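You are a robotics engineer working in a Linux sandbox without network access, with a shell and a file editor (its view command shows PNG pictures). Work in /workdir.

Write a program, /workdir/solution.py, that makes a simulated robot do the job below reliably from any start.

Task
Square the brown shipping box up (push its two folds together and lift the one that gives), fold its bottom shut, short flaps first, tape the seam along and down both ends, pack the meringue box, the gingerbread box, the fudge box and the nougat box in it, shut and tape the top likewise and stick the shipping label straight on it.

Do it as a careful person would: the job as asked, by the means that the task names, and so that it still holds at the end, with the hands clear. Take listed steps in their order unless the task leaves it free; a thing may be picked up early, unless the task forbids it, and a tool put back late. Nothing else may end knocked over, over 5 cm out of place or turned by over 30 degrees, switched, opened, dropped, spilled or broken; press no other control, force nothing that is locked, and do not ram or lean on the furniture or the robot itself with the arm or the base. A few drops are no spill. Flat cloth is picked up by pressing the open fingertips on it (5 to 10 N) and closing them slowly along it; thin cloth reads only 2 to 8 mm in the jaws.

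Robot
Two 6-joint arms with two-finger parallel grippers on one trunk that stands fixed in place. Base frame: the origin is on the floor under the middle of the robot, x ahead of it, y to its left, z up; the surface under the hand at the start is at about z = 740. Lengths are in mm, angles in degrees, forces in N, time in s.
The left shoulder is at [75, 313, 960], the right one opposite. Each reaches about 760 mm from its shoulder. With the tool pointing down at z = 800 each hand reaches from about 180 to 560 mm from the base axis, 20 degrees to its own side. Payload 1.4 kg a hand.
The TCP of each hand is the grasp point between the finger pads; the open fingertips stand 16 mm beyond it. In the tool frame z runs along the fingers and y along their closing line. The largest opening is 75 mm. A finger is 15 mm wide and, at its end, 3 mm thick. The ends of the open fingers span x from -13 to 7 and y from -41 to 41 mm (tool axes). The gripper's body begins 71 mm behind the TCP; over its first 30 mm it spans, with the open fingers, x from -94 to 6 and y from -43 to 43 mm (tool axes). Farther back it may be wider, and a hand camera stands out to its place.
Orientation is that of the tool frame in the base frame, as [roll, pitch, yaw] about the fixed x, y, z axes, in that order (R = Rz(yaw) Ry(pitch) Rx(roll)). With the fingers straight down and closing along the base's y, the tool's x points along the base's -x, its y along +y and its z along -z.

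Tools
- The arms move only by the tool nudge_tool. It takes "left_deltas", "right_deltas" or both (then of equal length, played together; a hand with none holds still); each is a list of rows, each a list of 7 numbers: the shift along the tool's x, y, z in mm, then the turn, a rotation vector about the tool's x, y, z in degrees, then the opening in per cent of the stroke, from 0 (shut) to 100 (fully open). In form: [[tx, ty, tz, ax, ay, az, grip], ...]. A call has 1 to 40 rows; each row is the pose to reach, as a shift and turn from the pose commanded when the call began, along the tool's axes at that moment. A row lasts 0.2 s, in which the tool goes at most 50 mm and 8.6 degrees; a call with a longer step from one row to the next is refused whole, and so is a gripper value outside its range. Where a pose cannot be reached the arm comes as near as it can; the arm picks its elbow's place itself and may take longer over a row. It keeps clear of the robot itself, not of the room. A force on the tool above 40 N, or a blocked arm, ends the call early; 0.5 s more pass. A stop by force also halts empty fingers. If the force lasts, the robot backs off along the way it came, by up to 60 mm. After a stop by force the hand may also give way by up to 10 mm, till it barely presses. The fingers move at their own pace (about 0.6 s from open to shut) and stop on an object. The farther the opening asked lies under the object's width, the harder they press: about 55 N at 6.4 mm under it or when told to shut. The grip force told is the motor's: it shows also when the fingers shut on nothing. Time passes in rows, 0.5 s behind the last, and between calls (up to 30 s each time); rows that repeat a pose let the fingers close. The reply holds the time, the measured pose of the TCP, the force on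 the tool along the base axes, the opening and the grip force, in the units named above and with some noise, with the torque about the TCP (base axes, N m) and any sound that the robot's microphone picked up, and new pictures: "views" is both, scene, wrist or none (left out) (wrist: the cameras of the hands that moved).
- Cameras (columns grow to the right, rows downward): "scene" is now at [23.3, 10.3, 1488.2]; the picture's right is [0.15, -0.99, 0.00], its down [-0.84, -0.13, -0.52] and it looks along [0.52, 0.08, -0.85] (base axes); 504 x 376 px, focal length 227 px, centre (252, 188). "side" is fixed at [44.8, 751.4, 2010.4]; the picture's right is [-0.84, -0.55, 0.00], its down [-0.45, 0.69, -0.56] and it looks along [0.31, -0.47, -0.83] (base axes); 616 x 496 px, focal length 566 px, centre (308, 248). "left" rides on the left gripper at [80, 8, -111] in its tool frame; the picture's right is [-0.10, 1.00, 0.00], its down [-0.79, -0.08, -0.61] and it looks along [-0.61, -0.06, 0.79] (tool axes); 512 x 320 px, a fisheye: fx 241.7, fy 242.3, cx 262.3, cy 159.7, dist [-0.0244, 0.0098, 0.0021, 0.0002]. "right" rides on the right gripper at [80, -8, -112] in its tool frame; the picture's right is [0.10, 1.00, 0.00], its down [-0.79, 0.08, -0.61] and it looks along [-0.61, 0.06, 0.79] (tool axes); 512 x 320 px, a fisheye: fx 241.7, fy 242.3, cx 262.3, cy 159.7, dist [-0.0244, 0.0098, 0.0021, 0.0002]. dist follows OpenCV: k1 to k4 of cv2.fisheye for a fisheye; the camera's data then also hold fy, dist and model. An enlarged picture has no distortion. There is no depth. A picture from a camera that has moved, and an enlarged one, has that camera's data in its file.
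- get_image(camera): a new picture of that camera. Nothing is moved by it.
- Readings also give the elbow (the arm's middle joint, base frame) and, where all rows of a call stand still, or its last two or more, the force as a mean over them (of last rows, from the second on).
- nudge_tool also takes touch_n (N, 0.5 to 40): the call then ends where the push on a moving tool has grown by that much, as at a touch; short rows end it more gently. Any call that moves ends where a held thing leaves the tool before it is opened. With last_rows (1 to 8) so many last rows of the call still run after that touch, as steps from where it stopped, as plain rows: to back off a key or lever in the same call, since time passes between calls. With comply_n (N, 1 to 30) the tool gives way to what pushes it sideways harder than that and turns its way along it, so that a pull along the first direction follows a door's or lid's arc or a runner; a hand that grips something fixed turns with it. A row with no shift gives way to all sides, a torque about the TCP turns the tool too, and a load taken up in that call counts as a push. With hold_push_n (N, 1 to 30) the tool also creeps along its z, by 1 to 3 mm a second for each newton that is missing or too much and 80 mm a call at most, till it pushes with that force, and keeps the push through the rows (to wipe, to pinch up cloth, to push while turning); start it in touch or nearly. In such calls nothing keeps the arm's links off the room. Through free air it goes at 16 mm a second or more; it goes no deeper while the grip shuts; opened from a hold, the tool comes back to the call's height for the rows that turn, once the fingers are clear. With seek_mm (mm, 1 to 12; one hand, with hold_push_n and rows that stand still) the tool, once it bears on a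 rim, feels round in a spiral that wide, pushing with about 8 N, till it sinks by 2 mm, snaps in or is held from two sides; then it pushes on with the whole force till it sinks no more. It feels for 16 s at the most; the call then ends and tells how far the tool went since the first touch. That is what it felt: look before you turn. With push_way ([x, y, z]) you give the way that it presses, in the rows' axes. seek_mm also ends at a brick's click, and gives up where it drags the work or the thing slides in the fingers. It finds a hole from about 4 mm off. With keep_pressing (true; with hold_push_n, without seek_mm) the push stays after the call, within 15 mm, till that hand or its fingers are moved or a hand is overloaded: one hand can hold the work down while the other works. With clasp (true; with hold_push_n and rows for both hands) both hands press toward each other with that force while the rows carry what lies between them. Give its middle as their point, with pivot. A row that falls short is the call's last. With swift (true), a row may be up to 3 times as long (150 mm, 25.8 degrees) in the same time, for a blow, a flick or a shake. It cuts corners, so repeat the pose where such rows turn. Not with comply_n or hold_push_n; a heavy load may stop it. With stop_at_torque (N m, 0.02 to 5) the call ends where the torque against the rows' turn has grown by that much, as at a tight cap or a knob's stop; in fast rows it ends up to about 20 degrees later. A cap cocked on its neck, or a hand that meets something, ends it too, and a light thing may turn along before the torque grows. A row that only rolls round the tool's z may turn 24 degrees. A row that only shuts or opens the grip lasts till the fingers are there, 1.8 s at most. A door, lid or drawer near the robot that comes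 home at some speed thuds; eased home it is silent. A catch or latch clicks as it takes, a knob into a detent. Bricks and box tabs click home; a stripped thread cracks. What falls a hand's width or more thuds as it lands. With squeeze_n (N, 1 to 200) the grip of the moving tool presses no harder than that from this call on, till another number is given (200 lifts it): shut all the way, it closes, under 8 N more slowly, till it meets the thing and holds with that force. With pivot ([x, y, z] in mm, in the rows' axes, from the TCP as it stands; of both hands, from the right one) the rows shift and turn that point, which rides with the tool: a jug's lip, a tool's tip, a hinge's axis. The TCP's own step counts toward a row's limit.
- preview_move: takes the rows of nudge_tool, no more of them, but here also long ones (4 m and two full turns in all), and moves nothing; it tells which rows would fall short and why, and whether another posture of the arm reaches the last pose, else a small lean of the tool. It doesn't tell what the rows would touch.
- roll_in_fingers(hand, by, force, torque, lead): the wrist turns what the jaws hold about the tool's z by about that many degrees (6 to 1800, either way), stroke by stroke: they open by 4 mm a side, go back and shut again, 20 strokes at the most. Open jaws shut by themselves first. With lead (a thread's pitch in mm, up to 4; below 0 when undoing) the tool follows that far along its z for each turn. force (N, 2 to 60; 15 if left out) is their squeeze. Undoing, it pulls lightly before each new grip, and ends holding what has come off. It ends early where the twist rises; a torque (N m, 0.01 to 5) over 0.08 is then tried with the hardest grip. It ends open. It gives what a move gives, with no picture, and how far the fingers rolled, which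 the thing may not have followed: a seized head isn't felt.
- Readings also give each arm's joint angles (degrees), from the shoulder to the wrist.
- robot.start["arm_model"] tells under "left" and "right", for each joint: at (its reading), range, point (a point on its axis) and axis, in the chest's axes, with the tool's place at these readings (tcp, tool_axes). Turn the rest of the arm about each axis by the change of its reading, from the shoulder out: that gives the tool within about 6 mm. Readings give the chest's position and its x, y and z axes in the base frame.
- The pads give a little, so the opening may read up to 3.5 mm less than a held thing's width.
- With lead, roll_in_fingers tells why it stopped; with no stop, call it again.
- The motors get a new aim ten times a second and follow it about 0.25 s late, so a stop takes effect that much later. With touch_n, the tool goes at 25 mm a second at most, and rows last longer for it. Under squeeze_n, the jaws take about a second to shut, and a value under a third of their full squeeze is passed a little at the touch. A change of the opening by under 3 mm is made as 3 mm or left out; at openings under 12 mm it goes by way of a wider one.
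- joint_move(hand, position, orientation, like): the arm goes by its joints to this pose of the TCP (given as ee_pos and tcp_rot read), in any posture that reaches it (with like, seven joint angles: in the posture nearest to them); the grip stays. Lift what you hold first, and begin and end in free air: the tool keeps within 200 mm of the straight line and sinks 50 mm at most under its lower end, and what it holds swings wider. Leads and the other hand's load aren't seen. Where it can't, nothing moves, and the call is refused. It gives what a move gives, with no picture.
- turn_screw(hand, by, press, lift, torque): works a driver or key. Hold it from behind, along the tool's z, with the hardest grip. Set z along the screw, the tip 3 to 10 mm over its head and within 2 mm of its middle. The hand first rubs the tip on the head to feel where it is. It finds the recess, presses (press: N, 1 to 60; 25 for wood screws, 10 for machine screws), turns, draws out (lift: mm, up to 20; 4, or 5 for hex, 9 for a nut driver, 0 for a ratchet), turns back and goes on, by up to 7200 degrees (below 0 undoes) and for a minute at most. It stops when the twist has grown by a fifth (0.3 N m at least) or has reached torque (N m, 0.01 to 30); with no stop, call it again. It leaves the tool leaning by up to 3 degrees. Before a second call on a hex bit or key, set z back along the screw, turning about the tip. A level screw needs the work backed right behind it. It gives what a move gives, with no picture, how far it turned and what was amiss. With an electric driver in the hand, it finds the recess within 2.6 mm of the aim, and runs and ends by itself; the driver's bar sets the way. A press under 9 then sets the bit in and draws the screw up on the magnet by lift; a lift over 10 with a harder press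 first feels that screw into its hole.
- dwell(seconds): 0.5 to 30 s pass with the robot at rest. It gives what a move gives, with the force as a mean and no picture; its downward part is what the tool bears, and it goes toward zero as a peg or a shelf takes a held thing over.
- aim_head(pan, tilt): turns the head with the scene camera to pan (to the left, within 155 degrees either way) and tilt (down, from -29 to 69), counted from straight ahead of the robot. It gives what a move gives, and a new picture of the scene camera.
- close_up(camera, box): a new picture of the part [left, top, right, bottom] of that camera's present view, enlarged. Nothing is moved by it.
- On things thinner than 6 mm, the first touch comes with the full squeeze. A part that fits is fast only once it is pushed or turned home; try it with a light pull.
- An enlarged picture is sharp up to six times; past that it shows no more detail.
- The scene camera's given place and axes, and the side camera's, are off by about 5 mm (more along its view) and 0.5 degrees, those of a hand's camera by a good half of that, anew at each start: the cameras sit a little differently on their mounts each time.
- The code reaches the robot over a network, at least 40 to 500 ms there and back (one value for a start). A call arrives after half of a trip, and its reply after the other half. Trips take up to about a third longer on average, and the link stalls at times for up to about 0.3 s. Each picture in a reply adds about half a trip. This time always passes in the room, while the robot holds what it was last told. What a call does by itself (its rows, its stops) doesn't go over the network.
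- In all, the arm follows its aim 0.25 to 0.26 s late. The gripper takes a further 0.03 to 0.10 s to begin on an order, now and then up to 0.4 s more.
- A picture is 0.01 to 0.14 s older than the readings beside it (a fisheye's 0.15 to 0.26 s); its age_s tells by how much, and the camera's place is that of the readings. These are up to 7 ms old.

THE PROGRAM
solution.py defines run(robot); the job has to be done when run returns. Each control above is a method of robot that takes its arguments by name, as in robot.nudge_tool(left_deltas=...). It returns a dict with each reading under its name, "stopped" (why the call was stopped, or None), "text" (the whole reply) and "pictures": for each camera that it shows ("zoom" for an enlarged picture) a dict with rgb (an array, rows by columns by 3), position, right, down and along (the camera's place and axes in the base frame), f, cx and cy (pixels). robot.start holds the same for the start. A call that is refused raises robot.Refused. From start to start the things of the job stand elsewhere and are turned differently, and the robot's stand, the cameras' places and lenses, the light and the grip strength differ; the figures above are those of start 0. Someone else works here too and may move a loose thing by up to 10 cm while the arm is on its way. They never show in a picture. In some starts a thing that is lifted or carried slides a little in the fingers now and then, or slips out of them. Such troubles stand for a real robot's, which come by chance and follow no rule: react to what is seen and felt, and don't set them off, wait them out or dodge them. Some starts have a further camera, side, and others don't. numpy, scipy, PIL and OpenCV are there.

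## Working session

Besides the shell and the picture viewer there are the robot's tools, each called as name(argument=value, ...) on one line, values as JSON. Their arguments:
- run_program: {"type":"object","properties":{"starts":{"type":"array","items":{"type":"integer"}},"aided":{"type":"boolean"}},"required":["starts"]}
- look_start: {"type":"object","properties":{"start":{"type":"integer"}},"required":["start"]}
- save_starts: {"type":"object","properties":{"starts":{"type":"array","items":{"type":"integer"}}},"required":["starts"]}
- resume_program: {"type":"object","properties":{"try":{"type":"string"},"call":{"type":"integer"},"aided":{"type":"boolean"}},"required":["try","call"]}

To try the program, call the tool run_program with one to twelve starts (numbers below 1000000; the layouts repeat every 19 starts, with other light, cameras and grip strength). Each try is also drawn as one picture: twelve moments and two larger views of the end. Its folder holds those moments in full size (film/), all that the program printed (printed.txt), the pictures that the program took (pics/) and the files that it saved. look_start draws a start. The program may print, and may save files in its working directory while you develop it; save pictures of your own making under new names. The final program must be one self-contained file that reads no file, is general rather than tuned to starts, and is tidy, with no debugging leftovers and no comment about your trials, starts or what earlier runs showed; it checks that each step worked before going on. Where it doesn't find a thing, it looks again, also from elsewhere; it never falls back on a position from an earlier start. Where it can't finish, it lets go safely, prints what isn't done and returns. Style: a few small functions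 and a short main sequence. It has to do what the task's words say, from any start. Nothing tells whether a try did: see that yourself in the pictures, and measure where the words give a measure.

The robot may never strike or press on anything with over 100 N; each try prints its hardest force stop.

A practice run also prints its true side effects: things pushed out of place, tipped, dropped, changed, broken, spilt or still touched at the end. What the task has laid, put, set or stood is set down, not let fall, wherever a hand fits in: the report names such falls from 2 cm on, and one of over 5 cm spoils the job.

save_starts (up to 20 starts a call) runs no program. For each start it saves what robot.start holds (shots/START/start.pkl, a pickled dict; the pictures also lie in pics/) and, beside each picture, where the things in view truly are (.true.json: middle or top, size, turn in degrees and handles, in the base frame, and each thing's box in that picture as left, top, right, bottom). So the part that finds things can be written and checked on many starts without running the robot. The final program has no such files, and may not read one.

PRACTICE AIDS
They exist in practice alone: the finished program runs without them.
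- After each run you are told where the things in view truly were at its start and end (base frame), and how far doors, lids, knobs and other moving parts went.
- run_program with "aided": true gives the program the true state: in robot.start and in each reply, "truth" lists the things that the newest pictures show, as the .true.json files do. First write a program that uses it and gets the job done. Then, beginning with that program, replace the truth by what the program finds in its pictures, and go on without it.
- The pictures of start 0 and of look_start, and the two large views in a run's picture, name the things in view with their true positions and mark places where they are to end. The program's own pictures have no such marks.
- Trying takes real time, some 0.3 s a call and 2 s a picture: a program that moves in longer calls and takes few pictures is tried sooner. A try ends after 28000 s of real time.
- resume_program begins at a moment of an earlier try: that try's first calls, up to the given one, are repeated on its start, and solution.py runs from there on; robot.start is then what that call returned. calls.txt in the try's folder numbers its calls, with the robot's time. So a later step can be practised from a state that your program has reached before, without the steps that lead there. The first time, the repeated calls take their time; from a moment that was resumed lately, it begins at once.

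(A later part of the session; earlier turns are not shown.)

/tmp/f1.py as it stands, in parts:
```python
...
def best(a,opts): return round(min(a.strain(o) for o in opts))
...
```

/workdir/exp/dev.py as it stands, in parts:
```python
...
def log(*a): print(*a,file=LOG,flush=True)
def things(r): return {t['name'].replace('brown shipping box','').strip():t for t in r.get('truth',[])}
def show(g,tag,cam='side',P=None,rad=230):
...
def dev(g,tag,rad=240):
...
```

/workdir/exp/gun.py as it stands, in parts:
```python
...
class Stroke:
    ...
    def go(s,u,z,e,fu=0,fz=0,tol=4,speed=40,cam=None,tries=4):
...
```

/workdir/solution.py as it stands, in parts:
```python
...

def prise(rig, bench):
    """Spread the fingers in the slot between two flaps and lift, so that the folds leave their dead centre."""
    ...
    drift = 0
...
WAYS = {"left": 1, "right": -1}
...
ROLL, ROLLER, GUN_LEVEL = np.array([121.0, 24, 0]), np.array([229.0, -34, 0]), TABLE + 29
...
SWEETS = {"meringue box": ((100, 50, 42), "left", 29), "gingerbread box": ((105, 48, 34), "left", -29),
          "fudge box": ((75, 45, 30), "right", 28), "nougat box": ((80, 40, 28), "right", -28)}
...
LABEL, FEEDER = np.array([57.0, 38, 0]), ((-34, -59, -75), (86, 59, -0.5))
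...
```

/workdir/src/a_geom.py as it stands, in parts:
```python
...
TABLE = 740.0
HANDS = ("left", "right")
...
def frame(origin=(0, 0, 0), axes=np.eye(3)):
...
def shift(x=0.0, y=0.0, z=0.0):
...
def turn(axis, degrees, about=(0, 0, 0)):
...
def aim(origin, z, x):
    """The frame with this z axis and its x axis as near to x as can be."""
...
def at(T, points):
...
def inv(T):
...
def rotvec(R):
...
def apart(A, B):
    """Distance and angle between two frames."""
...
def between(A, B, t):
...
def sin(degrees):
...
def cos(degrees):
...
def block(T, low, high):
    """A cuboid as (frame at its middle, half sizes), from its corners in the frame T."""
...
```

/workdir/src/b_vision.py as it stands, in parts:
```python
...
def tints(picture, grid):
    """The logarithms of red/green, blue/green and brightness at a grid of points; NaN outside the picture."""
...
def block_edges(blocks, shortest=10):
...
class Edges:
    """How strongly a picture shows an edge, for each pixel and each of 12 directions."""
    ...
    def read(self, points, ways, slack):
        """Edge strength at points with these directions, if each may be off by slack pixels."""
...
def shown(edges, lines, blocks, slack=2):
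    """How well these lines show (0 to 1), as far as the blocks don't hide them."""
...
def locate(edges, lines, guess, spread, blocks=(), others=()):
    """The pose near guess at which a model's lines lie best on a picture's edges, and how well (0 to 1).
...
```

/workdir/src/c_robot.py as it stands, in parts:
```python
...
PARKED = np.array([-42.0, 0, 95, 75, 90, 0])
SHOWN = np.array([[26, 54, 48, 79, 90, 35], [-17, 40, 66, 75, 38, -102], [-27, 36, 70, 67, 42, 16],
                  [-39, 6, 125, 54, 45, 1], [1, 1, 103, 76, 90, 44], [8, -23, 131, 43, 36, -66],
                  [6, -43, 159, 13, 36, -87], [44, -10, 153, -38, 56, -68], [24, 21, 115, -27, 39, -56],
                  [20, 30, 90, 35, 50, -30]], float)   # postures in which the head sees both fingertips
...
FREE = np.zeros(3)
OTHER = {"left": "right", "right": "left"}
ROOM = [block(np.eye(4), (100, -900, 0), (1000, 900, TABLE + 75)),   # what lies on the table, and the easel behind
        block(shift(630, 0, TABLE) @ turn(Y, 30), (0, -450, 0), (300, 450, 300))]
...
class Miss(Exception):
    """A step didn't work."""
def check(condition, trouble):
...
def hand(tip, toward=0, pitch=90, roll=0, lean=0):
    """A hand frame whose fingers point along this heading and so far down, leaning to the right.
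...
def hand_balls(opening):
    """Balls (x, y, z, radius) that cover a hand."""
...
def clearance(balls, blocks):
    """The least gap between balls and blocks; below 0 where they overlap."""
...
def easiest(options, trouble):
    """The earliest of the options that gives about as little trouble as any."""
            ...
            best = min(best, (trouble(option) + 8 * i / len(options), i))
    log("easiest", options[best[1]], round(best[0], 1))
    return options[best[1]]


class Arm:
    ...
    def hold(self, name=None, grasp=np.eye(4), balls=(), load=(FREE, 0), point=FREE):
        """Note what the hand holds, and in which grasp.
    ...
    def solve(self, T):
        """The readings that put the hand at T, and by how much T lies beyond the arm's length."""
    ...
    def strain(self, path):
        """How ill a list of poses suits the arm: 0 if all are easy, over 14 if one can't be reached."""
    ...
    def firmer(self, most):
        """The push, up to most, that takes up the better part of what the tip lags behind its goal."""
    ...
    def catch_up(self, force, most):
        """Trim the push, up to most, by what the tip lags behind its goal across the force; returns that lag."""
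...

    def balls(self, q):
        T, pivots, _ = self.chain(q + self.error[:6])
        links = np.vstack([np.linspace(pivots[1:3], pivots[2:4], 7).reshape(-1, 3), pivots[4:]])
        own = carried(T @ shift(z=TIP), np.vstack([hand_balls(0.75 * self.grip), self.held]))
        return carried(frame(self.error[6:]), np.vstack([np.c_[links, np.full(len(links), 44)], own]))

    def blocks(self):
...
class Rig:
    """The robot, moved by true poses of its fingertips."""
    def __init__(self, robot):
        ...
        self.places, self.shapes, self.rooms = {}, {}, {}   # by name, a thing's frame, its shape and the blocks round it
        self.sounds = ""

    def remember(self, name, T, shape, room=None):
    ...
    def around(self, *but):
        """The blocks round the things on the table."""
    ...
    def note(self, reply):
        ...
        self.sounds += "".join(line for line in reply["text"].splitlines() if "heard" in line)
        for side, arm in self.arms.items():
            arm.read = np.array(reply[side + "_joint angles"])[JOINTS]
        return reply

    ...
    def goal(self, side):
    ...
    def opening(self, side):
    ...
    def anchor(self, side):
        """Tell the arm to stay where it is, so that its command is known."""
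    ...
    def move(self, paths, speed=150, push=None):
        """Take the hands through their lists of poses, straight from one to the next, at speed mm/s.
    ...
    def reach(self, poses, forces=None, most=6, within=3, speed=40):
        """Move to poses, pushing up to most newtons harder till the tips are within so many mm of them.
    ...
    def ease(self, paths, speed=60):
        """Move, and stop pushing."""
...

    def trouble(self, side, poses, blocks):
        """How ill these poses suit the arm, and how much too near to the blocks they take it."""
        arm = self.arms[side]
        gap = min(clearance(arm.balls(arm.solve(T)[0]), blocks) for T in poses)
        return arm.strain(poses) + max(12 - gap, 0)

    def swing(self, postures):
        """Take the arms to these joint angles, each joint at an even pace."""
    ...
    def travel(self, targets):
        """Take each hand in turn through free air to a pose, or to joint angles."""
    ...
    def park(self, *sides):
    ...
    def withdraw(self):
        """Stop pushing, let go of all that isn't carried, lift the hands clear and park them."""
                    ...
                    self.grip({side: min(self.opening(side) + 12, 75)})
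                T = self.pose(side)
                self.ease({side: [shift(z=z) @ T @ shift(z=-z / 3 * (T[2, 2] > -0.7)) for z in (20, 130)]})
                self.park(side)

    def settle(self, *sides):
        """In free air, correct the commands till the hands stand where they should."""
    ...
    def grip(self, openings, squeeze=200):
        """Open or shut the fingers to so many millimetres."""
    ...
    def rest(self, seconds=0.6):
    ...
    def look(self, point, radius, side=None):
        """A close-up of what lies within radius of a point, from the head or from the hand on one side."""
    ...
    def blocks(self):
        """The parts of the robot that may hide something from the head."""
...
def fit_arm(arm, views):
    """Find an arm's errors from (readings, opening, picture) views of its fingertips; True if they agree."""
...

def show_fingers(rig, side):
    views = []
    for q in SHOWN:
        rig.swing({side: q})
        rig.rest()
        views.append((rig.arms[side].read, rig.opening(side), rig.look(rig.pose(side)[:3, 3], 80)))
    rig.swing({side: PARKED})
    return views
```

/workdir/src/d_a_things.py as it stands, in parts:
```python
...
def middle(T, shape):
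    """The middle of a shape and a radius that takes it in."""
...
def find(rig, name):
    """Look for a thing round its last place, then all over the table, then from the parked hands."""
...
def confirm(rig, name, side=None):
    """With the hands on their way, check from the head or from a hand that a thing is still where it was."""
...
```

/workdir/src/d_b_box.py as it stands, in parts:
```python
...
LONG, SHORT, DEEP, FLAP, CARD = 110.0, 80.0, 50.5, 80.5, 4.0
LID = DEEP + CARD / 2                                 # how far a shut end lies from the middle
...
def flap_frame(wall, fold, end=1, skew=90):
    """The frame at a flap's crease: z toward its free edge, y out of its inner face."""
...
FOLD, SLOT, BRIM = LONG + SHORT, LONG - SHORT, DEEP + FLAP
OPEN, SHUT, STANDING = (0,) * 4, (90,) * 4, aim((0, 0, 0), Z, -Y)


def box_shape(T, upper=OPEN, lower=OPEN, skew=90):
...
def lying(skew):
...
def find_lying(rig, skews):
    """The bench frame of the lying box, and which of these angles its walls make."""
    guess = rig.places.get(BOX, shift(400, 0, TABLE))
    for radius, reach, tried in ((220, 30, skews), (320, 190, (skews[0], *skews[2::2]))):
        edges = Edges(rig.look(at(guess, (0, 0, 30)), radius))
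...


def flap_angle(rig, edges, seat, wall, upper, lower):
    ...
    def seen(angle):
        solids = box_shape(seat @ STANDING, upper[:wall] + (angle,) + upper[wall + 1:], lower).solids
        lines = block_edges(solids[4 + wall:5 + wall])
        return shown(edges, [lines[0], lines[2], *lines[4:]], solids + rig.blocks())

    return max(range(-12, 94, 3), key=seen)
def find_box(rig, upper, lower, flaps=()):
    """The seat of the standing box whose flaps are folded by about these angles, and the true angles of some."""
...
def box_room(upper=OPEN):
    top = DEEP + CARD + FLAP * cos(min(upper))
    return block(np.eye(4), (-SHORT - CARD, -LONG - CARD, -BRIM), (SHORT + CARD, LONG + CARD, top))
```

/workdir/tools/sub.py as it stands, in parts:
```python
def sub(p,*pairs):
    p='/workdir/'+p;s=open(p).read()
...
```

View /workdir/view/a.png

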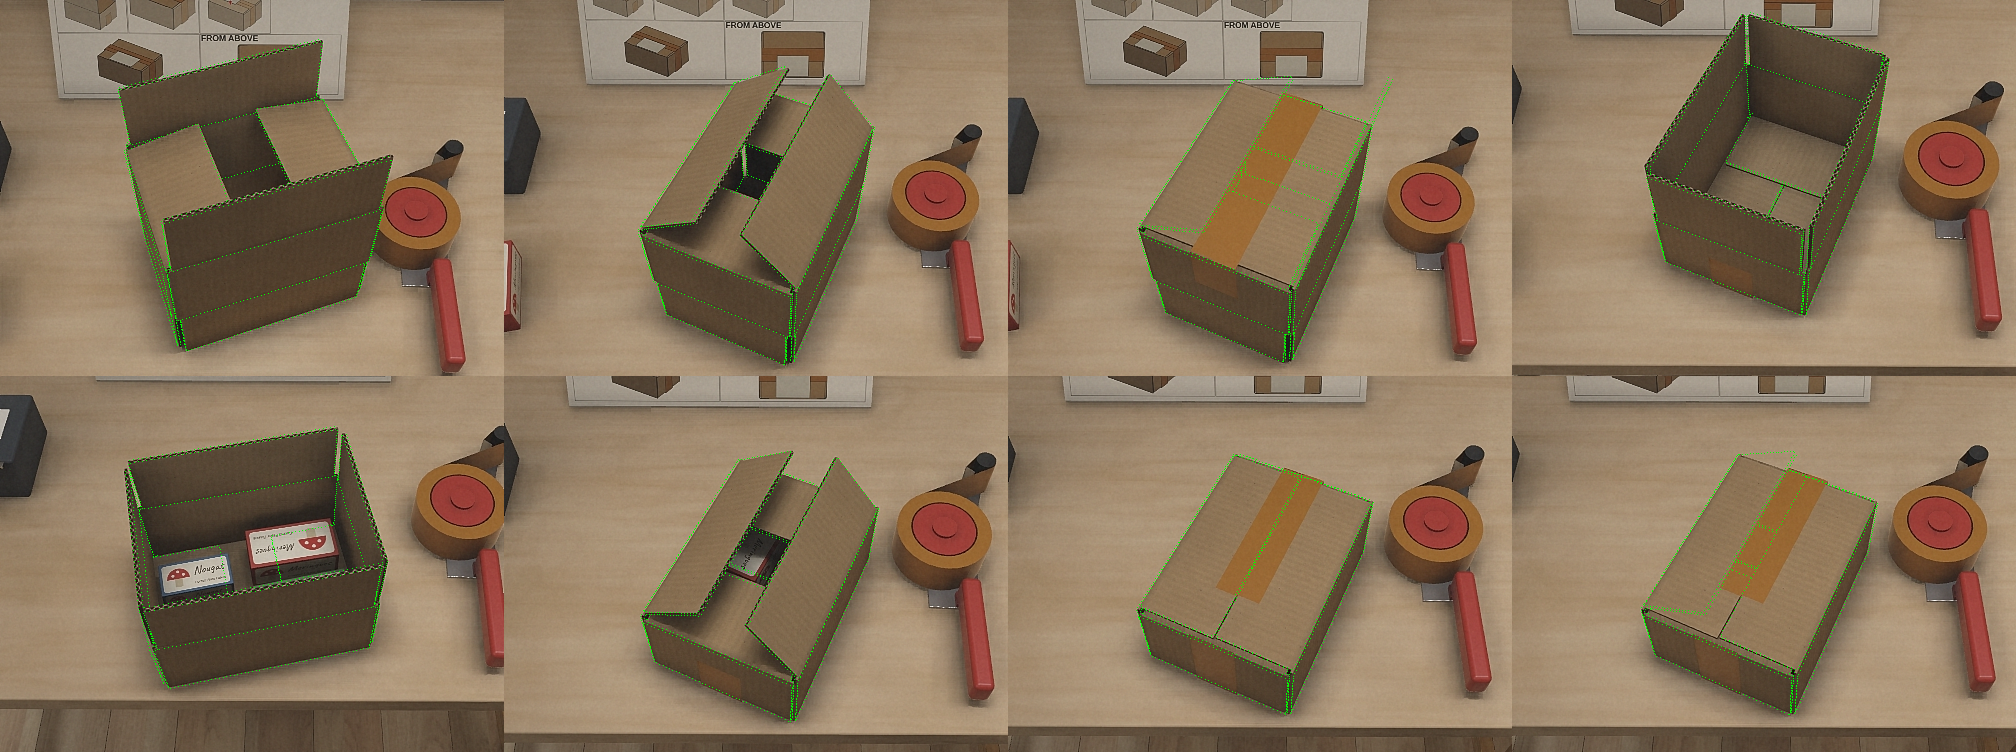

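```bash
cd /workdir && python3 - <<'E'
exec(open('tools/sub.py').read())
sub('src/d_b_box.py','''        lines = block_edges(solids[4 + wall:5 + wall])
        return shown(edges, [lines[0], lines[2], *lines[4:]], solids + rig.blocks())
''','''        lines, blocks = block_edges(solids[4 + wall:5 + wall]), solids + rig.blocks()
        return shown(edges, lines[4:], blocks) * (0.3 + shown(edges, lines[0:3:2], blocks))
''','''    return block(np.eye(4), (-SHORT - CARD, -LONG - CARD, -BRIM), (SHORT + CARD, LONG + CARD, top))
''','''    return block(np.eye(4), (-SHORT - CARD, -LONG - CARD, -BRIM), (SHORT + CARD, LONG + CARD, top))


def station(rig, x, yaw):
    """The seat at this distance and turn that leaves the box room to turn among the other things."""
    def crowded(y):
        return max(25 - clearance(np.array([(422, y, TABLE + 20, 150)]), rig.around(BOX)), 0)

    return shift(x, easiest((-5, 5, -15, 15, -25, 25, -35, 35, -45), crowded), rig.places[BOX][2, 3]) @ turn(Z, yaw)
''','''OPEN, SHUT, STANDING = (0,) * 4, (90,) * 4, aim((0, 0, 0), Z, -Y)
''','''STANDING, FOLDING, TAPING = aim((0, 0, 0), Z, -Y), (405, 15), (442, 67)
OPEN, TUCKED, CREASED, SHUT = (0,) * 4, (0, 81, 0, 81), (44, 88, 52, 88), (90,) * 4   # how an end's flaps stand
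''')
sub('src/c_robot.py','''                T = self.pose(side)
                self.ease({side: [shift(z=z) @ T @ shift(z=-z / 3 * (T[2, 2] > -0.7)) for z in (20, 130)]})
''','''                T = self.pose(side)
                T = T @ shift(z=-50 * (T[2, 2] > -0.65 and not arm.thing))
                self.ease({side: [T, shift(z=150) @ T]})
''','''        for side, arm in self.arms.items():
            if np.abs(arm.goal - PARKED).max() > 1:
''','''        for side, arm in sorted(self.arms.items(), key=lambda item: bool(item[1].thing)):
            if np.abs(arm.goal - PARKED).max() > 1:
''','''        self.sounds = ""
''','''        self.sounds, self.berths = "", list(BERTHS)
''','''OTHER = {"left": "right", "right": "left"}
''','''OTHER, WAYS = {"left": "right", "right": "left"}, {"left": 1, "right": -1}
''','''def show_fingers(rig, side):
    views = []
    for q in SHOWN:
        rig.swing({side: q})
        rig.rest()
        views.append((rig.arms[side].read, rig.opening(side), rig.look(rig.pose(side)[:3, 3], 80)))
    rig.swing({side: PARKED})
    return views
''','''def calibrate(rig, side):
    """Show a hand to the head in several postures, and learn how far it is from its readings."""
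    views = []
    rig.grip({side: 75})
    for q in SHOWN:
        rig.swing({side: q})
        rig.rest()
        views.append((rig.arms[side].read, rig.opening(side), rig.look(rig.pose(side)[:3, 3], 80)))
    rig.swing({side: PARKED})
    check(fit_arm(rig.arms[side], views), f"the {side} fingertips can't be made out")
''')
E
cat > src/e_square.py <<'E'

# ---------------------------------------------------------------- squaring up

def prise(rig, bench):
    """Spread the fingers in the slot between two flaps and lift, so that the folds leave their dead centre."""
    def pose(y, z, way=None):
        _, along, pitch = way or chosen
        return bench @ hand((along, y, z), pitch=pitch - max(z - 20, 0) / 20)

    def feel(y, top):
        rig.move({side: pose(y, top + 10)}, 40)
        rig.settle(side)
        rig.move({side: pose(y, top - 13)}, 30)
        rig.rest()
        tip = at(inv(bench), rig.pose(side)[:3, 3])
        log("feel", y, tip)
        return tip[1:]

    chosen = easiest([(side, along, pitch) for pitch in (87, 80, 73) for along in (-68, 64) for side in HANDS],
                     lambda way: rig.trouble(way[0], [pose(SLOT, z, way) for z in (0, 160)], rig.around(BOX)))
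    side, drift = chosen[0], 0
    rig.grip({side: 0})
    rig.travel({side: pose(SLOT - 16, 110)})
    rig.move({side: pose(SLOT - 16, 40)})
    confirm(rig, BOX)
    _, top = feel(SLOT - 16, 12)
    rig.move({side: pose(SLOT - 16, top + 10)}, 40)
    for aimed in SLOT + np.array([0, 2, -2, 4, -4, 1, -1, 6, -6]):
        y, z = feel(aimed - drift, top)
        if z < top - 4.5:
            break
        rig.move({side: pose(aimed - drift, top + 10)}, 40)
        drift += 0.7 * (y - aimed)
    check(z < top - 4.5, "the fingers find no slot in the flat box")
    rig.move({side: pose(y, z + 2)})
    rig.grip({side: 14})
    rig.move({side: [pose(y, 50), pose(y + 5, 100)]}, 50)
    rig.rest(6)
    dev(rig, "lifted!")
    rig.grip({side: 0})
    for z in range(110, 190, 10):
        dev(rig, "z%d %.1f %.1f" % (z, rig.opening(side), rig.last[side + "_gripper_force"]))
        if rig.last[side + "_gripper_force"] > 10:
            break
        rig.move({side: pose(y + 5, z)}, 50)
        rig.rest(3)
    log("prised at", z)
    rig.move({side: pose(y + 60, 170)})
    rig.park()


def erect(rig, bench, first):
    """Push the folds together, lift the right one and take it past square, since the card springs back."""
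    def slide(skew):
        return 2 * SHORT * (cos(min(first, 85)) - cos(min(skew, 85)))

    def stop(skew, way=None):
        along, pitch = way or stopping
        tip = (along, FOLD + 2 - slide(skew), np.interp(skew, (15, 30), (-3, 8)))
        return bench @ hand(tip, pitch=pitch, lean=-np.interp(skew, (20, 85, 115), (0, 33, 53)))

    def fork(skew, way=None):
        along, pitch, lean = way or forking
        fold = np.array([along, -SLOT - slide(skew) - 2 * SHORT * cos(skew), 2 * SHORT * sin(skew) + 2 * CARD])
        behind = np.interp(skew, (3, 90, 120, 150), (2, 3, 11, 24))
        return bench @ hand(fold - (0, behind, 15), pitch=pitch, lean=lean) @ shift(y=7.5 / sin(lean))

    left, others = bench[:3, 1], rig.around(BOX)
    ways = [(along, pitch) for pitch in (85, 78, 70, 92, 62, 54) for along in (-15, 10, -38, 35)]
    stopping = easiest(ways, lambda way: rig.trouble(
        "left", [frame(5 * left) @ stop(first, way), stop(55, way), stop(115, way)], others, 0))
    forking = easiest([(*way, lean) for lean in (22, 14) for way in ways], lambda way: rig.trouble(
        "right", [frame(-5 * left) @ fork(first, way), fork(90, way), fork(138, way)], others, 15 / sin(way[2])))
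    beside = {"left": frame(8 * left) @ stop(first), "right": frame(-8 * left) @ fork(first)}
    rig.grip({"left": 0, "right": 15 / sin(forking[2])})
    rig.travel({side: shift(z=110) @ T for side, T in beside.items()})
    rig.move({side: shift(z=30) @ T for side, T in beside.items()})
    confirm(rig, BOX)
    rig.settle(*HANDS)
    rig.move({side: shift(z=-3) @ T for side, T in beside.items()}, 40)
    rig.rest()
    rig.move({"left": stop(first), "right": fork(first)}, push={"left": -4 * left - 2 * Z, "right": 4 * left})
    dev(rig, "squeeze!")
    for skew in (skew for skew in (12, 25, 40, 55, 70, 85, 100, 115) if skew > first):
        ahead, down = np.interp(skew, (100, 115), (4, 3)), np.interp(skew, (12, 70, 100, 115), (0, 2, 4, 6))
        rig.move({"left": stop(skew), "right": fork(skew)}, 60, {"left": -ahead * left, "right": ahead * left - down * Z})
        dev(rig, "th%d" % skew)
        if skew == 25:
            check(find_lying(rig, (25, 15, 4))[1] > 4, "the folds don't give")
    rig.move({"right": fork(115)}, push={"right": left - 7 * Z})
    rig.ease({"left": [frame(30 * left) @ stop(115), frame(110 * left + 130 * Z) @ stop(100)]}, 150)
    for skew, down in ((125, 5), (140, 3)):
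        rig.move({"right": fork(skew)}, 60, {"right": 0.5 * left - down * Z})
    rig.rest(22)
    dev(rig, "held!")
    rig.ease({"right": [fork(125), fork(110), fork(95), frame(40 * Z - 40 * left) @ fork(90)]})
    rig.remember(BOX, bench @ shift(y=-slide(90)), lying(90))
    rig.park()


def square_up(rig):
    bench, skew = find_lying(rig, SKEWS)
    if skew < 10:
        prise(rig, bench)
        bench, skew = find_lying(rig, (7, 3, 11))
    if skew < 80:
        erect(rig, bench, skew if skew > 20 else 3)
        check(find_lying(rig, SKEWS)[1] > 80, "the box doesn't stay square")
E
cat > src/f_clasp.py <<'E'

# ---------------------------------------------------------------- turning the box

def upend(rig, hold, half, landing, sweep, roll):
    """Clasp the box between shut tips off its middle and lift it, so that it swings round under them.

    hold and landing are frames midway between the tips, which are half apart from them along y;
    sweep is how far the box's corners lie from there, and roll how far it rolls on over the edge that lands first.
    """
    def tips(T, tilt, gap=0):
        return {side: T @ shift(y=way * (half + CARD + 2 + gap)) @ turn(Y, tilt) @ hand((0, 0, 0), -45 * way, 0)
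                for side, way in WAYS.items()}

    def carry(T, tilt, force, speed, height=None):
        T = T if height is None else shift(z=TABLE + height - T[2, 3]) @ T
        rig.move(tips(T, tilt), speed, {side: -way * force * T[:3, 1] for side, way in WAYS.items()})

    first = easiest((45, 55, 35, 65), lambda tilt: max(
        rig.trouble(side, [T], rig.around(BOX), 0) for side, T in tips(hold, tilt, 20).items()))
    rig.grip(dict.fromkeys(HANDS, 0))
    rig.travel({side: shift(z=70) @ T for side, T in tips(hold, first, 35).items()})
    confirm(rig, BOX)
    rig.move(tips(hold, first, 20), 100)
    rig.settle(*HANDS)
    carry(hold, first, 0, 40)
    carry(hold, first, 7, 40)
    dev(rig, "clasp")
    above = landing @ shift(-roll)
    carry(between(hold, above, 0.3), 45, 7, 40, sweep - 25)
    dev(rig, "lift!")
    carry(between(hold, above, 0.6), 45, 7, 25, sweep + 12)
    rig.rest(2)
    carry(above, 72, 6, 40, sweep + 12)
    dev(rig, "turned!")
    carry(between(above, landing, 0.2), 72, 6, 30, sweep - 3)
    carry(landing, 72, 6, 30, sweep - 3 - roll / 3)
    dev(rig, "lower")
    carry(shift(z=-6) @ landing, 72, 5, 30)
    dev(rig, "down")
    carry(shift(z=-3) @ landing, 72, 0, 60)
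    rig.move(tips(landing, 72, 25), 60)
    rig.move({side: shift(z=70) @ T for side, T in tips(landing, 60, 60).items()})


def stand_up(rig):
    """Stand the squared box on its top flaps."""
    bench, skew = find_lying(rig, (90, 84, 96))
    spot = station(rig, *FOLDING)
    spot[2, 3] = TABLE + BRIM
    upend(rig, bench @ shift(-33, SHORT * (1 - cos(skew)), SHORT + CARD), LONG, spot @ shift(z=33), 185, 20)
    rig.remember(BOX, spot, box_shape(STANDING), [box_room()])
    rig.park()
    find_box(rig, OPEN, OPEN)


def turn_over(rig):
    """Turn the box end over end, from its open flaps onto its taped bottom."""
    seat, _ = find_box(rig, SHUT, OPEN)
    spot, across = station(rig, TAPING[0] - 25, TAPING[1]) @ shift(z=LID - BRIM), turn(Z, -90)
    upend(rig, seat @ across @ shift(-25, 0, -37), SHORT, spot @ across @ shift(25, 0, 39), 167, 75)
    rig.remember(BOX, spot @ shift(y=-25), box_shape(STANDING), [box_room()])
    rig.park()
    find_box(rig, OPEN, SHUT)
E
cat > src/g_flaps.py <<'E'

# ---------------------------------------------------------------- the flaps

FAR, NEAR, UPRIGHT = (2, 84, 22), (0, 84, 22), (0, 25, 62)   # pinches: the wall, how far left of its middle, how steep


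def pinching(seat, pinch, angle=0, out=0, above=0):
    """The left hand on a long flap that is folded by this angle."""
    wall, along, pitch = pinch
    return seat @ STANDING @ flap_frame(wall, angle) @ hand(((wall - 1) * (along + out), 0, 52 + above), 90 * wall, pitch)


def take_flap(rig, seat, pinch, angle):
    rig.grip({"left": 36})
    rig.travel({"left": pinching(seat, pinch, angle, 15, 55)})
    rig.settle("left")
    rig.move({"left": pinching(seat, pinch, angle)}, 50)
    rig.settle("left")
    rig.grip({"left": 0})
    dev(rig, "pinch %.1f" % rig.opening("left"))
    check(1.2 < rig.opening("left") < 7, "the fingers missed the flap")


def bend(rig, seat, pinch, first):
    """Take a long flap and roll it in as far as the arm allows; returns that angle."""
    take_flap(rig, seat, pinch, first)
    angle = next((a for a in range(78, 54, -4) if rig.arms["left"].strain(pinching(seat, pinch, a)) < 9), 54)
    rig.move({"left": [pinching(seat, pinch, a) for a in np.linspace(first, angle, 6)]}, 60, {"left": -5 * Z})
    dev(rig, "bent %d" % angle)
    return angle


def leave_flap(rig, seat, pinch, angle):
    rig.ease({"left": pinching(seat, pinch, angle)})
    rig.grip({"left": 26})
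    off = pinching(seat, pinch, angle, 32, 12) if pinch != UPRIGHT else pinching(seat, pinch, angle, 10, 25)
    rig.move({"left": [off, shift(z=55) @ pinching(seat, pinch, angle / 2, 35, 20)]}, 100)


def drag(rig, seat, spot, pinch, angle):
    """Drag the box to a spot by its pinched flap, and let go."""
    rig.ease({"left": [shift(z=8) @ pinching(between(seat, spot, t), pinch, angle) for t in np.linspace(0, 1, 5)]}, 50)
    rig.reach({"left": pinching(spot, pinch, angle)}, most=4)
    dev(rig, "moved!")
    leave_flap(rig, spot, pinch, angle)
    rig.remember(BOX, spot, rig.shapes[BOX], [box_room()])
    rig.park()


def bring_box(rig, place, upper, lower, flaps=(0, 2)):
    """Find the box, and drag it to a station unless it is there; returns its seat and its flaps' angles."""
    for _ in range(3):
        seat, upper = find_box(rig, upper, lower, flaps)
        spot, angle = station(rig, *place), upper[0]
        if angle > 75 or (np.abs((spot - seat)[:2, 3]) < (18, 28)).all() and apart(seat, spot)[1] < 7:
            return seat, upper
        pinch = NEAR if angle > 25 else UPRIGHT
        take_flap(rig, seat, pinch, angle)
        drag(rig, seat, spot, pinch, angle)
    raise Miss("the box can't be brought to its place")


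def fold_short(rig, lower):
    """Fold both short flaps together, so that their pushes cancel, and hold them far in till the creases set."""
    def hands(angle, gap=0):
        return {side: seat @ hand(at(STANDING @ flap_frame(wall, angle), (0, -CARD - gap, 58)), 0, pitch, lean=lean)
                for side, wall, pitch, lean in (("left", 3, 68, -26), ("right", 1, 60, 26))}

    seat, upper = bring_box(rig, FOLDING, OPEN, lower, range(4))
    first = max(min(upper[1::2]), 0)
    rig.grip(dict.fromkeys(HANDS, 0))
    rig.travel({side: shift(z=55) @ T for side, T in hands(first, 18).items()})
    confirm(rig, BOX)
    rig.move(hands(first, 18), 100)
    rig.settle(*HANDS)
    rig.move(hands(first), 40)
    angles = [first] + [a for a in (10, 20, 30, 45, 60, 75, 90, 105, 120, 132, 136) if a > first]
    for before, angle in zip(angles, angles[1:]):
        swivels = {side: turn(way * seat[:3, 0], angle - before) for side, way in WAYS.items()}
        rig.move(hands(angle), 40, {side: at(swivels[side], rig.arms[side].firmer(9)) for side in HANDS})
        if angle in (30, 90, 120): dev(rig, "f%d" % angle)
    rig.rest(15)
    dev(rig, "held!")
    rig.ease(hands(96), 40)
    rig.move({side: frame(way * 60 * seat[:3, 1] + 130 * Z) @ rig.goal(side) for side, way in WAYS.items()})
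    rig.park()
    check(min(find_box(rig, TUCKED, lower, (1, 3))[1][1::2]) > 68, "the short flaps don't stay in")


def fold_long(rig, lower):
    """Crease both long flaps and drag the box to where it is taped. The short flaps would jam them, so they are kept down."""
    def presser(angle, gap=0):
        return seat @ hand(at(STANDING @ flap_frame(2, angle), (-10, -CARD - gap, 63)), 0, 55)

    seat, upper = bring_box(rig, FOLDING, TUCKED, lower)
    holder, angle = seat @ hand((-22, 0, DEEP - 4), 0, 60), upper[2]
    rig.grip({"right": 75})
    if angle < 28:
        rig.travel({"right": shift(z=25) @ holder @ shift(z=-100)})
        confirm(rig, BOX)
        rig.move({"right": shift(z=10) @ holder @ shift(z=-40)})
        rig.settle("right")
        rig.reach({"right": holder})
        dev(rig, "hold")
        angle = bend(rig, seat, FAR, angle)
        rig.ease({"right": [shift(z=45) @ holder @ shift(z=-25), shift(z=20) @ presser(angle)]}, 120)
        rig.settle("right")
        rig.move({"right": presser(angle)}, 40)
        rig.move({"right": presser(angle), "left": pinching(seat, FAR, angle)}, push={"right": -7 * Z, "left": FREE})
        leave_flap(rig, seat, FAR, angle)
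    else:
        rig.travel({"right": shift(z=60) @ presser(angle)})
        rig.move({"right": presser(angle)}, 40)
    rig.move({"right": presser(90)}, 40, {"right": -8 * Z})
    dev(rig, "flat!")
    angle = bend(rig, seat, NEAR, upper[0])
    rig.ease({"right": [presser(70), presser(52, 5), presser(52, 5) @ shift(z=-80)]})
    dev(rig, "rightoff")
    rig.rest(8)
    drag(rig, seat, station(rig, *TAPING), NEAR, 0.6 * angle)
    check(min(find_box(rig, CREASED, lower, (0, 2))[1]) > 28, "the long flaps don't stay in")
E
cat > src/h_gun.py <<'E'

# ---------------------------------------------------------------- the tape gun

GUN_BALLS = [(-48, 0, 0, 22), (-10, 0, 0, 22), (30, 0, 0, 22), (*ROLL, 60), (185, -10, 0, 36), (*ROLLER, 28)]
WIELD = hand((45, 0, -10), 0, 88, 180)                # the right hand's grasp for taping
VISE = turn(X, 180) @ hand((0, 0, -10), 0, 90, 180)   # the left hand's, from the other side
SWAP = aim((330, 0, 1130), -Y, X)                     # where the grasp is changed


def carrying(rig):
    """The right hand's grasp in which it reaches the gun's place on the table."""
    return easiest([hand((38, 0, -10), 0, pitch) for pitch in (72, 80, 62, 54)], lambda grasp: rig.trouble(
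        "right", [shift(z=z) @ rig.places[GUN] @ grasp for z in (0, 110)], rig.around(GUN), 46))


def bear_gun(rig, side, grasp):
    check(17 < rig.opening(side) < 26, "the gun isn't in the fingers")
    rig.arms[side].hold(GUN, grasp, GUN_BALLS, ((100, 8, 0), 5.3), ROLLER)


def see_gun(rig, side):
    """Look how the gun sits in a hand; returns its pose."""
    arm, shape = rig.arms[side], SHAPES[GUN]
    rig.rest()
    guess = rig.pose(side) @ inv(arm.grasp)
    gun, fit = locate(Edges(rig.look(*middle(guess, shape))), shape.lines, guess, (12, 3, 10, 0, 12, 2), shape.solids,
                      rig.blocks())
    log("see gun", side, (inv(guess) @ gun)[:3, 3], rotvec(inv(guess) @ gun), round(fit, 2))
    check(fit > 0.3, "the gun can't be made out in the hand")
    bear_gun(rig, side, inv(gun) @ rig.pose(side))
    return gun


def hand_over(rig, giver, grasp):
    """Let the other hand take the gun in the air."""
    taker = OTHER[giver]
    rig.travel({giver: SWAP @ rig.arms[giver].grasp})
    rig.settle(giver)
    T = see_gun(rig, giver) @ grasp
    rig.grip({taker: 52})
    rig.travel({taker: T @ shift(z=-65)})
    rig.settle(taker)
    rig.move({taker: T}, 50)
    rig.settle(taker)
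    rig.grip({taker: 0})
    bear_gun(rig, taker, grasp)
    rig.arms[giver].hold()
    rig.ease({side: rig.goal(side) for side in HANDS})
    rig.grip({giver: 52})
    rig.move({giver: rig.goal(giver) @ shift(z=-65)}, 80)


def lift_gun(rig):
    gun = find(rig, GUN)
    grasp = carrying(rig)
    T = gun @ grasp
    rig.grip({"right": 46})
    rig.travel({"right": shift(z=110) @ T})
    confirm(rig, GUN, "right")
    rig.move({"right": shift(z=45) @ T})
    rig.settle("right")
    rig.move({"right": T}, 50)
    rig.settle("right")
    rig.grip({"right": 0})
    bear_gun(rig, "right", grasp)
    rig.ease({"right": [shift(z=20) @ T, shift(-15, 0, 120) @ T]})


def hold_gun(rig, grasp):
    """Get the gun into the right hand in this grasp, with the left hand for a vise."""
    left, right = (rig.arms[side] for side in HANDS)
    if GUN not in (left.thing, right.thing):
        lift_gun(rig)
    for _ in range(3):
        if right.thing == GUN:
            rig.travel({"right": SWAP @ right.grasp})
            see_gun(rig, "right")
            far, angle = apart(right.grasp, grasp)
            if far < 14 and angle < 9:
                return rig.park("left")
            hand_over(rig, "right", VISE)
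        hand_over(rig, "left", grasp)
    raise Miss("the gun doesn't sit right in the hand")


def put_gun(rig):
    """Lay the gun back in its place."""
    home, arm = rig.places[GUN], rig.arms["right"]
    hold_gun(rig, carrying(rig))
    T = home @ arm.grasp
    rig.travel({"right": shift(z=110) @ T})
    rig.move({"right": shift(z=22) @ T}, 100)
    rig.settle("right")
    rig.move({"right": T}, 25)
    arm.hold()
    rig.ease({"right": T})
    rig.rest()
    rig.grip({"right": 46})
    rig.move({"right": shift(z=90) @ T}, 100)
    rig.park()
    far, angle = apart(find(rig, GUN), home)
    rig.remember(GUN, home, SHAPES[GUN])
    check(far < 25 and angle < 15, "the gun doesn't lie in its place")
E
cat > src/i_tape.py <<'E'

# ---------------------------------------------------------------- taping

# A seam frame lies on the middle of the seam: x toward the end nearer the robot, z up.
END, RIM = LONG + CARD, 12.0     # where the end walls are, and the roller's radius


def hold_shut(rig, seat):
    """Press both long flaps down with the left hand's two fingers."""
    holder = seat @ hand((0, 72, LID), -90, 45)
    aside = frame(-5 * seat[:3, 0])
    rig.grip({"left": 72})
    rig.travel({"left": aside @ shift(z=85) @ holder})
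    confirm(rig, BOX)
    rig.settle("left")
    rig.move({"left": aside @ shift(z=45) @ holder}, 40)
    rig.move({"left": shift(z=20) @ holder}, 40, {"left": -10 * Z})
    rig.arms["left"].grip = 82
    rig.reach({"left": holder}, {"left": -15 * Z}, most=4)
    height = at(inv(holder @ turn(Y, -135)), rig.pose("left")[:3, 3])[2]
    dev(rig, "shut! %.1f" % height)
    check(height < 12, "the long flaps don't go down")


def hold_down(rig, seat):
    """Press on the taped top with the left hand's tips, so that the box stays while its end is taped."""
    presser = seat @ hand((68, 15, LID + 2), -160, 45, -60)
    rig.grip({"left": 0})
    rig.travel({"left": shift(z=45) @ presser})
    rig.settle("left")
    rig.move({"left": presser}, 40)
    rig.reach({"left": presser}, {"left": -20 * Z}, most=4)


def let_go(rig, away):
    rig.ease({"left": [rig.goal("left"), shift(z=30) @ rig.goal("left") @ shift(z=-away)]})
    rig.park("left")


def run_tape(rig, seat, force):
    """Roll the tape up the far end, along the seam and down the near end, and cut it there."""
    seam, arm, wall = seat @ shift(z=LID) @ turn(Z, 90), rig.arms["right"], END + RIM

    def pose(s, z, slope):
        """The hand, with the roller at (s, z) and the handle rising at this slope behind it."""
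        return seam @ aim((s, 0, z), Y, (-cos(slope), 0, -sin(slope))) @ frame(-ROLLER) @ arm.grasp

    def note(*a):
        log(a, at(inv(seam) @ rig.pose("right"), arm.point), "trim", seam[:3, :3].T @ arm.trim, rig.sounds.count("rip"), rig.sounds.count("snap"))

    def bring(s, z, slope, ahead=0, down=0, within=2):
        rig.reach({"right": pose(s, z, slope)}, {"right": seam[:3, :3] @ (ahead, 0, -down)}, within=within)
        note(s, z, slope, ahead, down)

    def roll(s, z, slope, ahead=0, down=0):
        press = seam[:3, :3] @ (ahead, 0, -down)
        rig.move({"right": pose(s, z, slope)}, 30, {"right": press + arm.trim})
        arm.catch_up(press, 6)
        note(s, z, slope, ahead, down)

    rig.travel({"right": pose(-wall - 35, 10, 97)})
    hold_shut(rig, seat)
    bring(-wall - 14, -68, 97)
    bring(-wall - 1, -68, 97, within=4)
    rig.sounds = ""
    for z in (-68, -68, -57, -46, -35, -24, -13):
        roll(-wall, z, 97, force - 2)
    dev(rig, "wall1")
    check("rip" in rig.sounds, "the tape doesn't take")
    bring(-wall, -8, 97, 5, within=4)
    bring(-wall - 1, -6, 97, 0.01, within=4)
    bring(-wall - 2, 20, 97, within=3)
    bring(-99, 18, 97)
    for down in (2, 6, force):
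        bring(-99, RIM, 97, 0, down)
    for s in range(-87, 107, 12):
        roll(s, RIM, np.interp(s, (-99, -20, 50, 100), (97, 72, 55, 47)), 0, force)
        if s == -15:
            dev(rig, "mid!")
            let_go(rig, 40)
        if s == 93:
            hold_down(rig, seat)
    bring(106, RIM + 1, 47, 0, 0.01, within=4)
    bring(wall + 8, RIM + 2, 47, within=3)
    bring(wall + 6, -15, 47)
    for ahead in (2, 5, force - 2):
        bring(wall, -15, 47, -ahead)
    for z in (-27, -40, -53, -66):
        roll(wall, z, 47, 2 - force)
    dev(rig, "down!")
    for slope in (53, 59):
        bring(wall, -66, slope, -6, within=4)
    rig.ease({"right": [pose(wall + 30, -66, 60), pose(wall + 30, 40, 60)]}, 40)
    let_go(rig, 0)


def tape_gaps(rig, seat):
    """How many centimetres of the seam and of the near end show no tape."""
    picture, seam = rig.look(at(seat, 30 * Z), 150), seat @ shift(z=LID) @ turn(Z, 90)
    line = [(s, 0) for s in range(-100, 105, 10)] + [(END, z) for z in (-12, -22, -32)]
    tint = tints(picture, at(seam, [[(s, y, z) for y in (-12, -8, 8, 12, -44, -36, 36, 44)] for s, z in line]))
    orange = tint[..., 0] - tint[..., 1]
    contrast = orange[:, :4].mean(1) - orange[:, 4:].mean(1)
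    log("tape", (100 * contrast).round())
    return np.sum(contrast < 0.07)


def tape(rig, lower):
    """Tape the upper end; where that leaves gaps, once more and harder."""
    seat, _ = bring_box(rig, TAPING, CREASED, lower)
    for force in (11, 14):
        hold_gun(rig, WIELD)
        run_tape(rig, seat, force)
        rig.park()
        seat, _ = find_box(rig, SHUT, lower)
        if tape_gaps(rig, seat) < 2:
            return
    raise Miss("the tape has gaps")
E
cat > src/j_pack.py <<'E'

# ---------------------------------------------------------------- packing

# Each hand packs two things side by side in the half of the box that is farther from it.
BERTHS = (("left", 29), ("left", -29), ("right", 29), ("right", -29))
FLOOR = 2 * CARD - LID                                # the height of the box's floor in its seat


def take_sweet(rig, name, side):
    """Pick a sweet box up by its long sides, with the hand slanting along it."""
    (length, width, height), _ = SWEETS[name]

    def grasp(pitch):
        return hand((length / 2 - 34, 0, max(height - 19, 12)), 0, pitch)

    ways = [(rig.places[name] @ turn(Z, way), pitch) for pitch in (57, 63, 51, 70, 45, 78, 39) for way in (0, 180)]
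    place, pitch = easiest(ways, lambda way: rig.trouble(
        side, [shift(z=z) @ way[0] @ grasp(way[1]) for z in (0, 90)], rig.around(name), width + 24))
    T = place @ grasp(pitch)
    rig.grip({side: width + 24})
    rig.travel({side: shift(z=90) @ T})
    confirm(rig, name, side)
    rig.move({side: shift(z=32) @ T})
    rig.settle(side)
    rig.move({side: T}, 50)
    rig.settle(side)
    rig.grip({side: 0}, squeeze=22)
    rig.rest()
    dev(rig, "grip %.1f" % rig.opening(side))
    check(abs(rig.opening(side) - width) < 6, f"the fingers missed the {name}")
    rig.arms[side].hold(name, grasp(pitch), [(x, 0, height / 2, 30) for x in (-28, 0, 28)])
    del rig.rooms[name]
    rig.move({side: shift(z=90) @ T}, 100)


def stow(rig, name, seat, side, row):
    """Set a held sweet box down in its berth; the slanting hand only just fits in."""
    (length, width, _), _ = SWEETS[name]
    base, arm = seat @ turn(Z, -90 * WAYS[side]), rig.arms[side]
    pitch = np.clip(-np.degrees(np.arcsin(arm.grasp[2, 2])), 53, 63)
    ends = at(hand((0, 0, 0), 0, pitch) @ inv(arm.grasp), [(-length / 2, 0, 0), (length / 2, 0, 0)])

    def pose(height, back=0, slant=0):
        T = base @ hand((68 - 1.1 * (pitch - 57) - back, row, height - ends[:, 2].min()), 0, pitch)
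        return turn(np.cross(T[:3, 3] - arm.pivots[0], Z) * (1, 1, 0) / 450, slant, T[:3, 3]) @ T

    slant = easiest((0, 5, 10, 15, 20), lambda slant: arm.strain(pose(BRIM + 20, 20, slant)))
    way = [pose(BRIM + 20, 20, slant), pose(BRIM - 45, 4, slant / 3), pose(BRIM - 110), pose(FLOOR + 12)]
    rig.travel({side: way[0]})
    confirm(rig, BOX)
    for T in way:
        rig.move({side: T}, 60)
        rig.settle(side)
        dev(rig, "in")
    rig.move({side: pose(FLOOR - 2)}, 25)
    rig.rest()
    high = rig.pose(side)[2, 3] - pose(FLOOR)[2, 3]
    dev(rig, "down! %.1f" % high)
    check(abs(rig.opening(side) - width) < 6 and high < 15, f"the {name} didn't get down to the box's floor")
    rig.grip({side: width + 9})
    arm.hold()
    rig.move({side: way[2::-1]}, 80)


def pack(rig, name):
    seat, _ = bring_box(rig, FOLDING, OPEN, SHUT)
    side = next((side for side in HANDS if rig.arms[side].thing == name), None)
    if not side:
        y = find(rig, name)[1, 3]
        side = max(rig.berths, key=lambda berth: WAYS[berth[0]] * y)[0]
        take_sweet(rig, name, side)
    berth = next(berth for berth in rig.berths if berth[0] == side)
    stow(rig, name, seat, *berth)
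    rig.berths.remove(berth)
    rig.park()
E
cat > src/k_label.py <<'E'

# ---------------------------------------------------------------- the label

def pinched(x=0, z=0):
    """From the label's frame to the left hand, which holds the label's first third at a slant."""
    return hand((x - 41, 0, z + 12.5), 0, 30)


def take_label(rig):
    """Pinch the label's free end and peel it off the feeder."""
    def way(roll, places=((-40, 35), (-35, -8), (0, -8), (0, 0), (3, 25), (10, 55), (-20, 100))):
        return [label @ pinched(x, z) @ turn(Z, roll) for x, z in places]

    label = find(rig, LABEL)
    roll = easiest((-90, 90), lambda roll: rig.trouble("left", way(roll), rig.around(LABEL), 42))
    above, before, under, on, *peeling = way(roll)
    rig.grip({"left": 42})
    rig.travel({"left": above})
    rig.move({"left": before}, 80)
    confirm(rig, LABEL)
    rig.settle("left")
    rig.move({"left": under}, 30)
    rig.settle("left")
    rig.grip({"left": 14})
    rig.move({"left": on}, 30)
    rig.settle("left")
    rig.grip({"left": 0})
    dev(rig, "pinch! %.1f" % rig.opening("left"), label[:3, 3], 110)
    rig.arms["left"].hold(LABEL, pinched() @ turn(Z, roll), [(x, 0, 0, 38) for x in (-19, 19)])
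    rig.move({"left": peeling}, 30)
    rig.park()
    if label_shows(rig, label, 25)[1] > 0.75:
        rig.arms["left"].hold()
        raise Miss("the label stayed on the feeder")


def label_shows(rig, guess, spread):
    """Where a label lies near a guess, and how well its edges show."""
    T, fit = locate(Edges(rig.look(guess[:3, 3], 110)), SHAPES[LABEL].lines, guess, (spread, spread, 0, 0, 0, 20))
    log("label", (inv(guess) @ T)[:3, 3], round(apart(T, guess)[1], 1), round(fit, 2))
    return T, fit


def lay_label(rig, label):
    """Lay the held label down, far end first, and press it on with the right hand's tips."""
    def held(x, z):
        return label @ shift(x, 0, z) @ grasp

    def dab(x):
        T = label @ hand((x, 0, 0), 60, 60)
        rig.ease({"right": [rig.goal("right"), shift(z=max(T[2, 3] + 16 - rig.goal("right")[2, 3], 0)) @ rig.goal("right")]})
        rig.move({"right": shift(z=14) @ T}, 80)
        rig.settle("right")
        rig.move({"right": T}, 30)
        rig.reach({"right": T}, {"right": -10 * Z})
        dev(rig, "dab", None, 110)

    grasp = rig.arms["left"].grasp
    rig.grip({"right": 0})
    rig.travel({"left": held(22, 100)})
    confirm(rig, BOX)
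    for x, z in ((22, 62), (19, 50), (10, 30), (3, 12), (0, 2)):
        rig.move({"left": held(x, z)}, 30)
        rig.settle("left")
    dev(rig, "laid!", None, 130)
    rig.travel({"right": label @ hand((38, 0, 60), 60, 60)})
    dab(38)
    dab(5)
    rig.grip({"left": 13})
    rig.arms["left"].hold()
    rig.move({"left": [held(-35, 4), held(-50, 70)]}, 30)
    rig.park("left")
    dab(-38)
    rig.ease({"right": [rig.goal("right"), shift(z=40) @ rig.goal("right")]})
    rig.park()


def stick_label(rig):
    """Stick the label on the left half of the top, along the seam."""
    middle_of_half = shift(SHORT / 2, 0, LID) @ turn(Z, -90)
    if rig.arms["left"].thing != LABEL:
        take_label(rig)
    lay_label(rig, find_box(rig, SHUT, SHUT)[0] @ middle_of_half)
    aimed = find_box(rig, SHUT, SHUT)[0] @ middle_of_half
    label, fit = label_shows(rig, aimed, 25)
    check(fit > 0.6 and apart(label, aimed)[1] < 8, "the label doesn't lie straight on the box")
E
cat > src/m_main.py <<'E'

# ---------------------------------------------------------------- the job

def look_round(rig):
    """Park the arms, learn the head's height over the table from the flat box, and find the things."""
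    for side in HANDS:
        rig.anchor(side)
    rig.swing(dict.fromkeys(HANDS, PARKED))
    rig.camera = rig.note(rig.robot.aim_head(pan=0, tilt=55))["pictures"]["scene"]
    bench, _ = find_lying(rig, (3,))
    shape = lying(2)
    seen, _ = locate(Edges(rig.look(bench[:3, 3], 165)), shape.lines, bench, (12, 12, 18, 1, 1, 1), shape.solids, rig.blocks())
    rig.camera_error = shift(z=TABLE - seen[2, 3]) @ rig.camera_error
    log("camera z", TABLE - seen[2, 3])
    for name in SHAPES:
        find(rig, name)


def closing(end, lower):
    return [(f"fold the {end}'s short flaps", fold_short, lower), (f"fold the {end}'s long flaps", fold_long, lower),
            (f"tape the {end}", tape, lower), ("put the tape gun back", put_gun)]


STEPS = [("find the things", look_round), *((f"calibrate the {side} arm", calibrate, side) for side in HANDS),
         ("square the box up", square_up), ("stand it bottom up", stand_up), *closing("bottom", OPEN),
         ("turn the box over", turn_over), *((f"pack the {name}", pack, name) for name in SWEETS),
         *closing("top", SHUT), ("stick the label on", stick_label)]


def attempt(rig, step, *arguments):
    """Try a step up to four times, with the hands drawn back in between; returns what went wrong last, if it failed."""
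    trouble = None
    for _ in range(4):
        try:
            if trouble:
                rig.withdraw()
            step(rig, *arguments)
            return None
        except (Miss, rig.robot.Refused) as miss:
            log("MISS", step.__name__, miss)
            trouble = str(miss)
    return trouble


def run(robot):
    rig = Rig(robot)
    for i, (name, step, *arguments) in enumerate(STEPS):
        trouble = attempt(rig, step, *arguments)
        if trouble:
            attempt(rig, Rig.withdraw)
            if GUN in (arm.thing for arm in rig.arms.values()):
                attempt(rig, put_gun)
            print(f"Stopped, because {trouble}. Not done:", "; ".join(name for name, *_ in STEPS[i:]))
            return
E
python3 - <<'E'
exec(open('/workdir/tools/sub.py').read())
sub('src/c_robot.py','''    def trouble(self, side, poses, blocks):
        """How ill these poses suit the arm, and how much too near to the blocks they take it."""
        arm = self.arms[side]
        gap = min(clearance(arm.balls(arm.solve(T)[0]), blocks) for T in poses)
''','''    def trouble(self, side, poses, blocks, opening):
        """How ill these poses suit the arm, and how much too near to the blocks they take it."""
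        arm = self.arms[side]
        gap = min(clearance(arm.balls(arm.solve(T)[0], opening), blocks) for T in poses)
''','''    def balls(self, q):
''','''    def balls(self, q, opening=None):
''','hand_balls(0.75 * self.grip), self.held','hand_balls(0.75 * self.grip if opening is None else opening), self.held',
'''    log("easiest", options[best[1]], round(best[0], 1))''','''    log("easiest", best[1], [o for o in options[best[1]] if np.ndim(o) == 0] if isinstance(options[0], tuple) else options[best[1]] if np.ndim(options[0]) == 0 else "", round(best[0], 1))''')
sub('src/e_square.py','for z in (0, 160)], rig.around(BOX)))','for z in (0, 160)], rig.around(BOX), 0))',
'def prise(rig','SKEWS = (3, 90, 84, 96, 72, 56, 40, 24, 10)\n\n\ndef prise(rig')
sub('src/d_b_box.py','(320, 190, (skews[0], *skews[2::2]))','(320, 190, skews[:2])')
E
```

```text
(no output)
```

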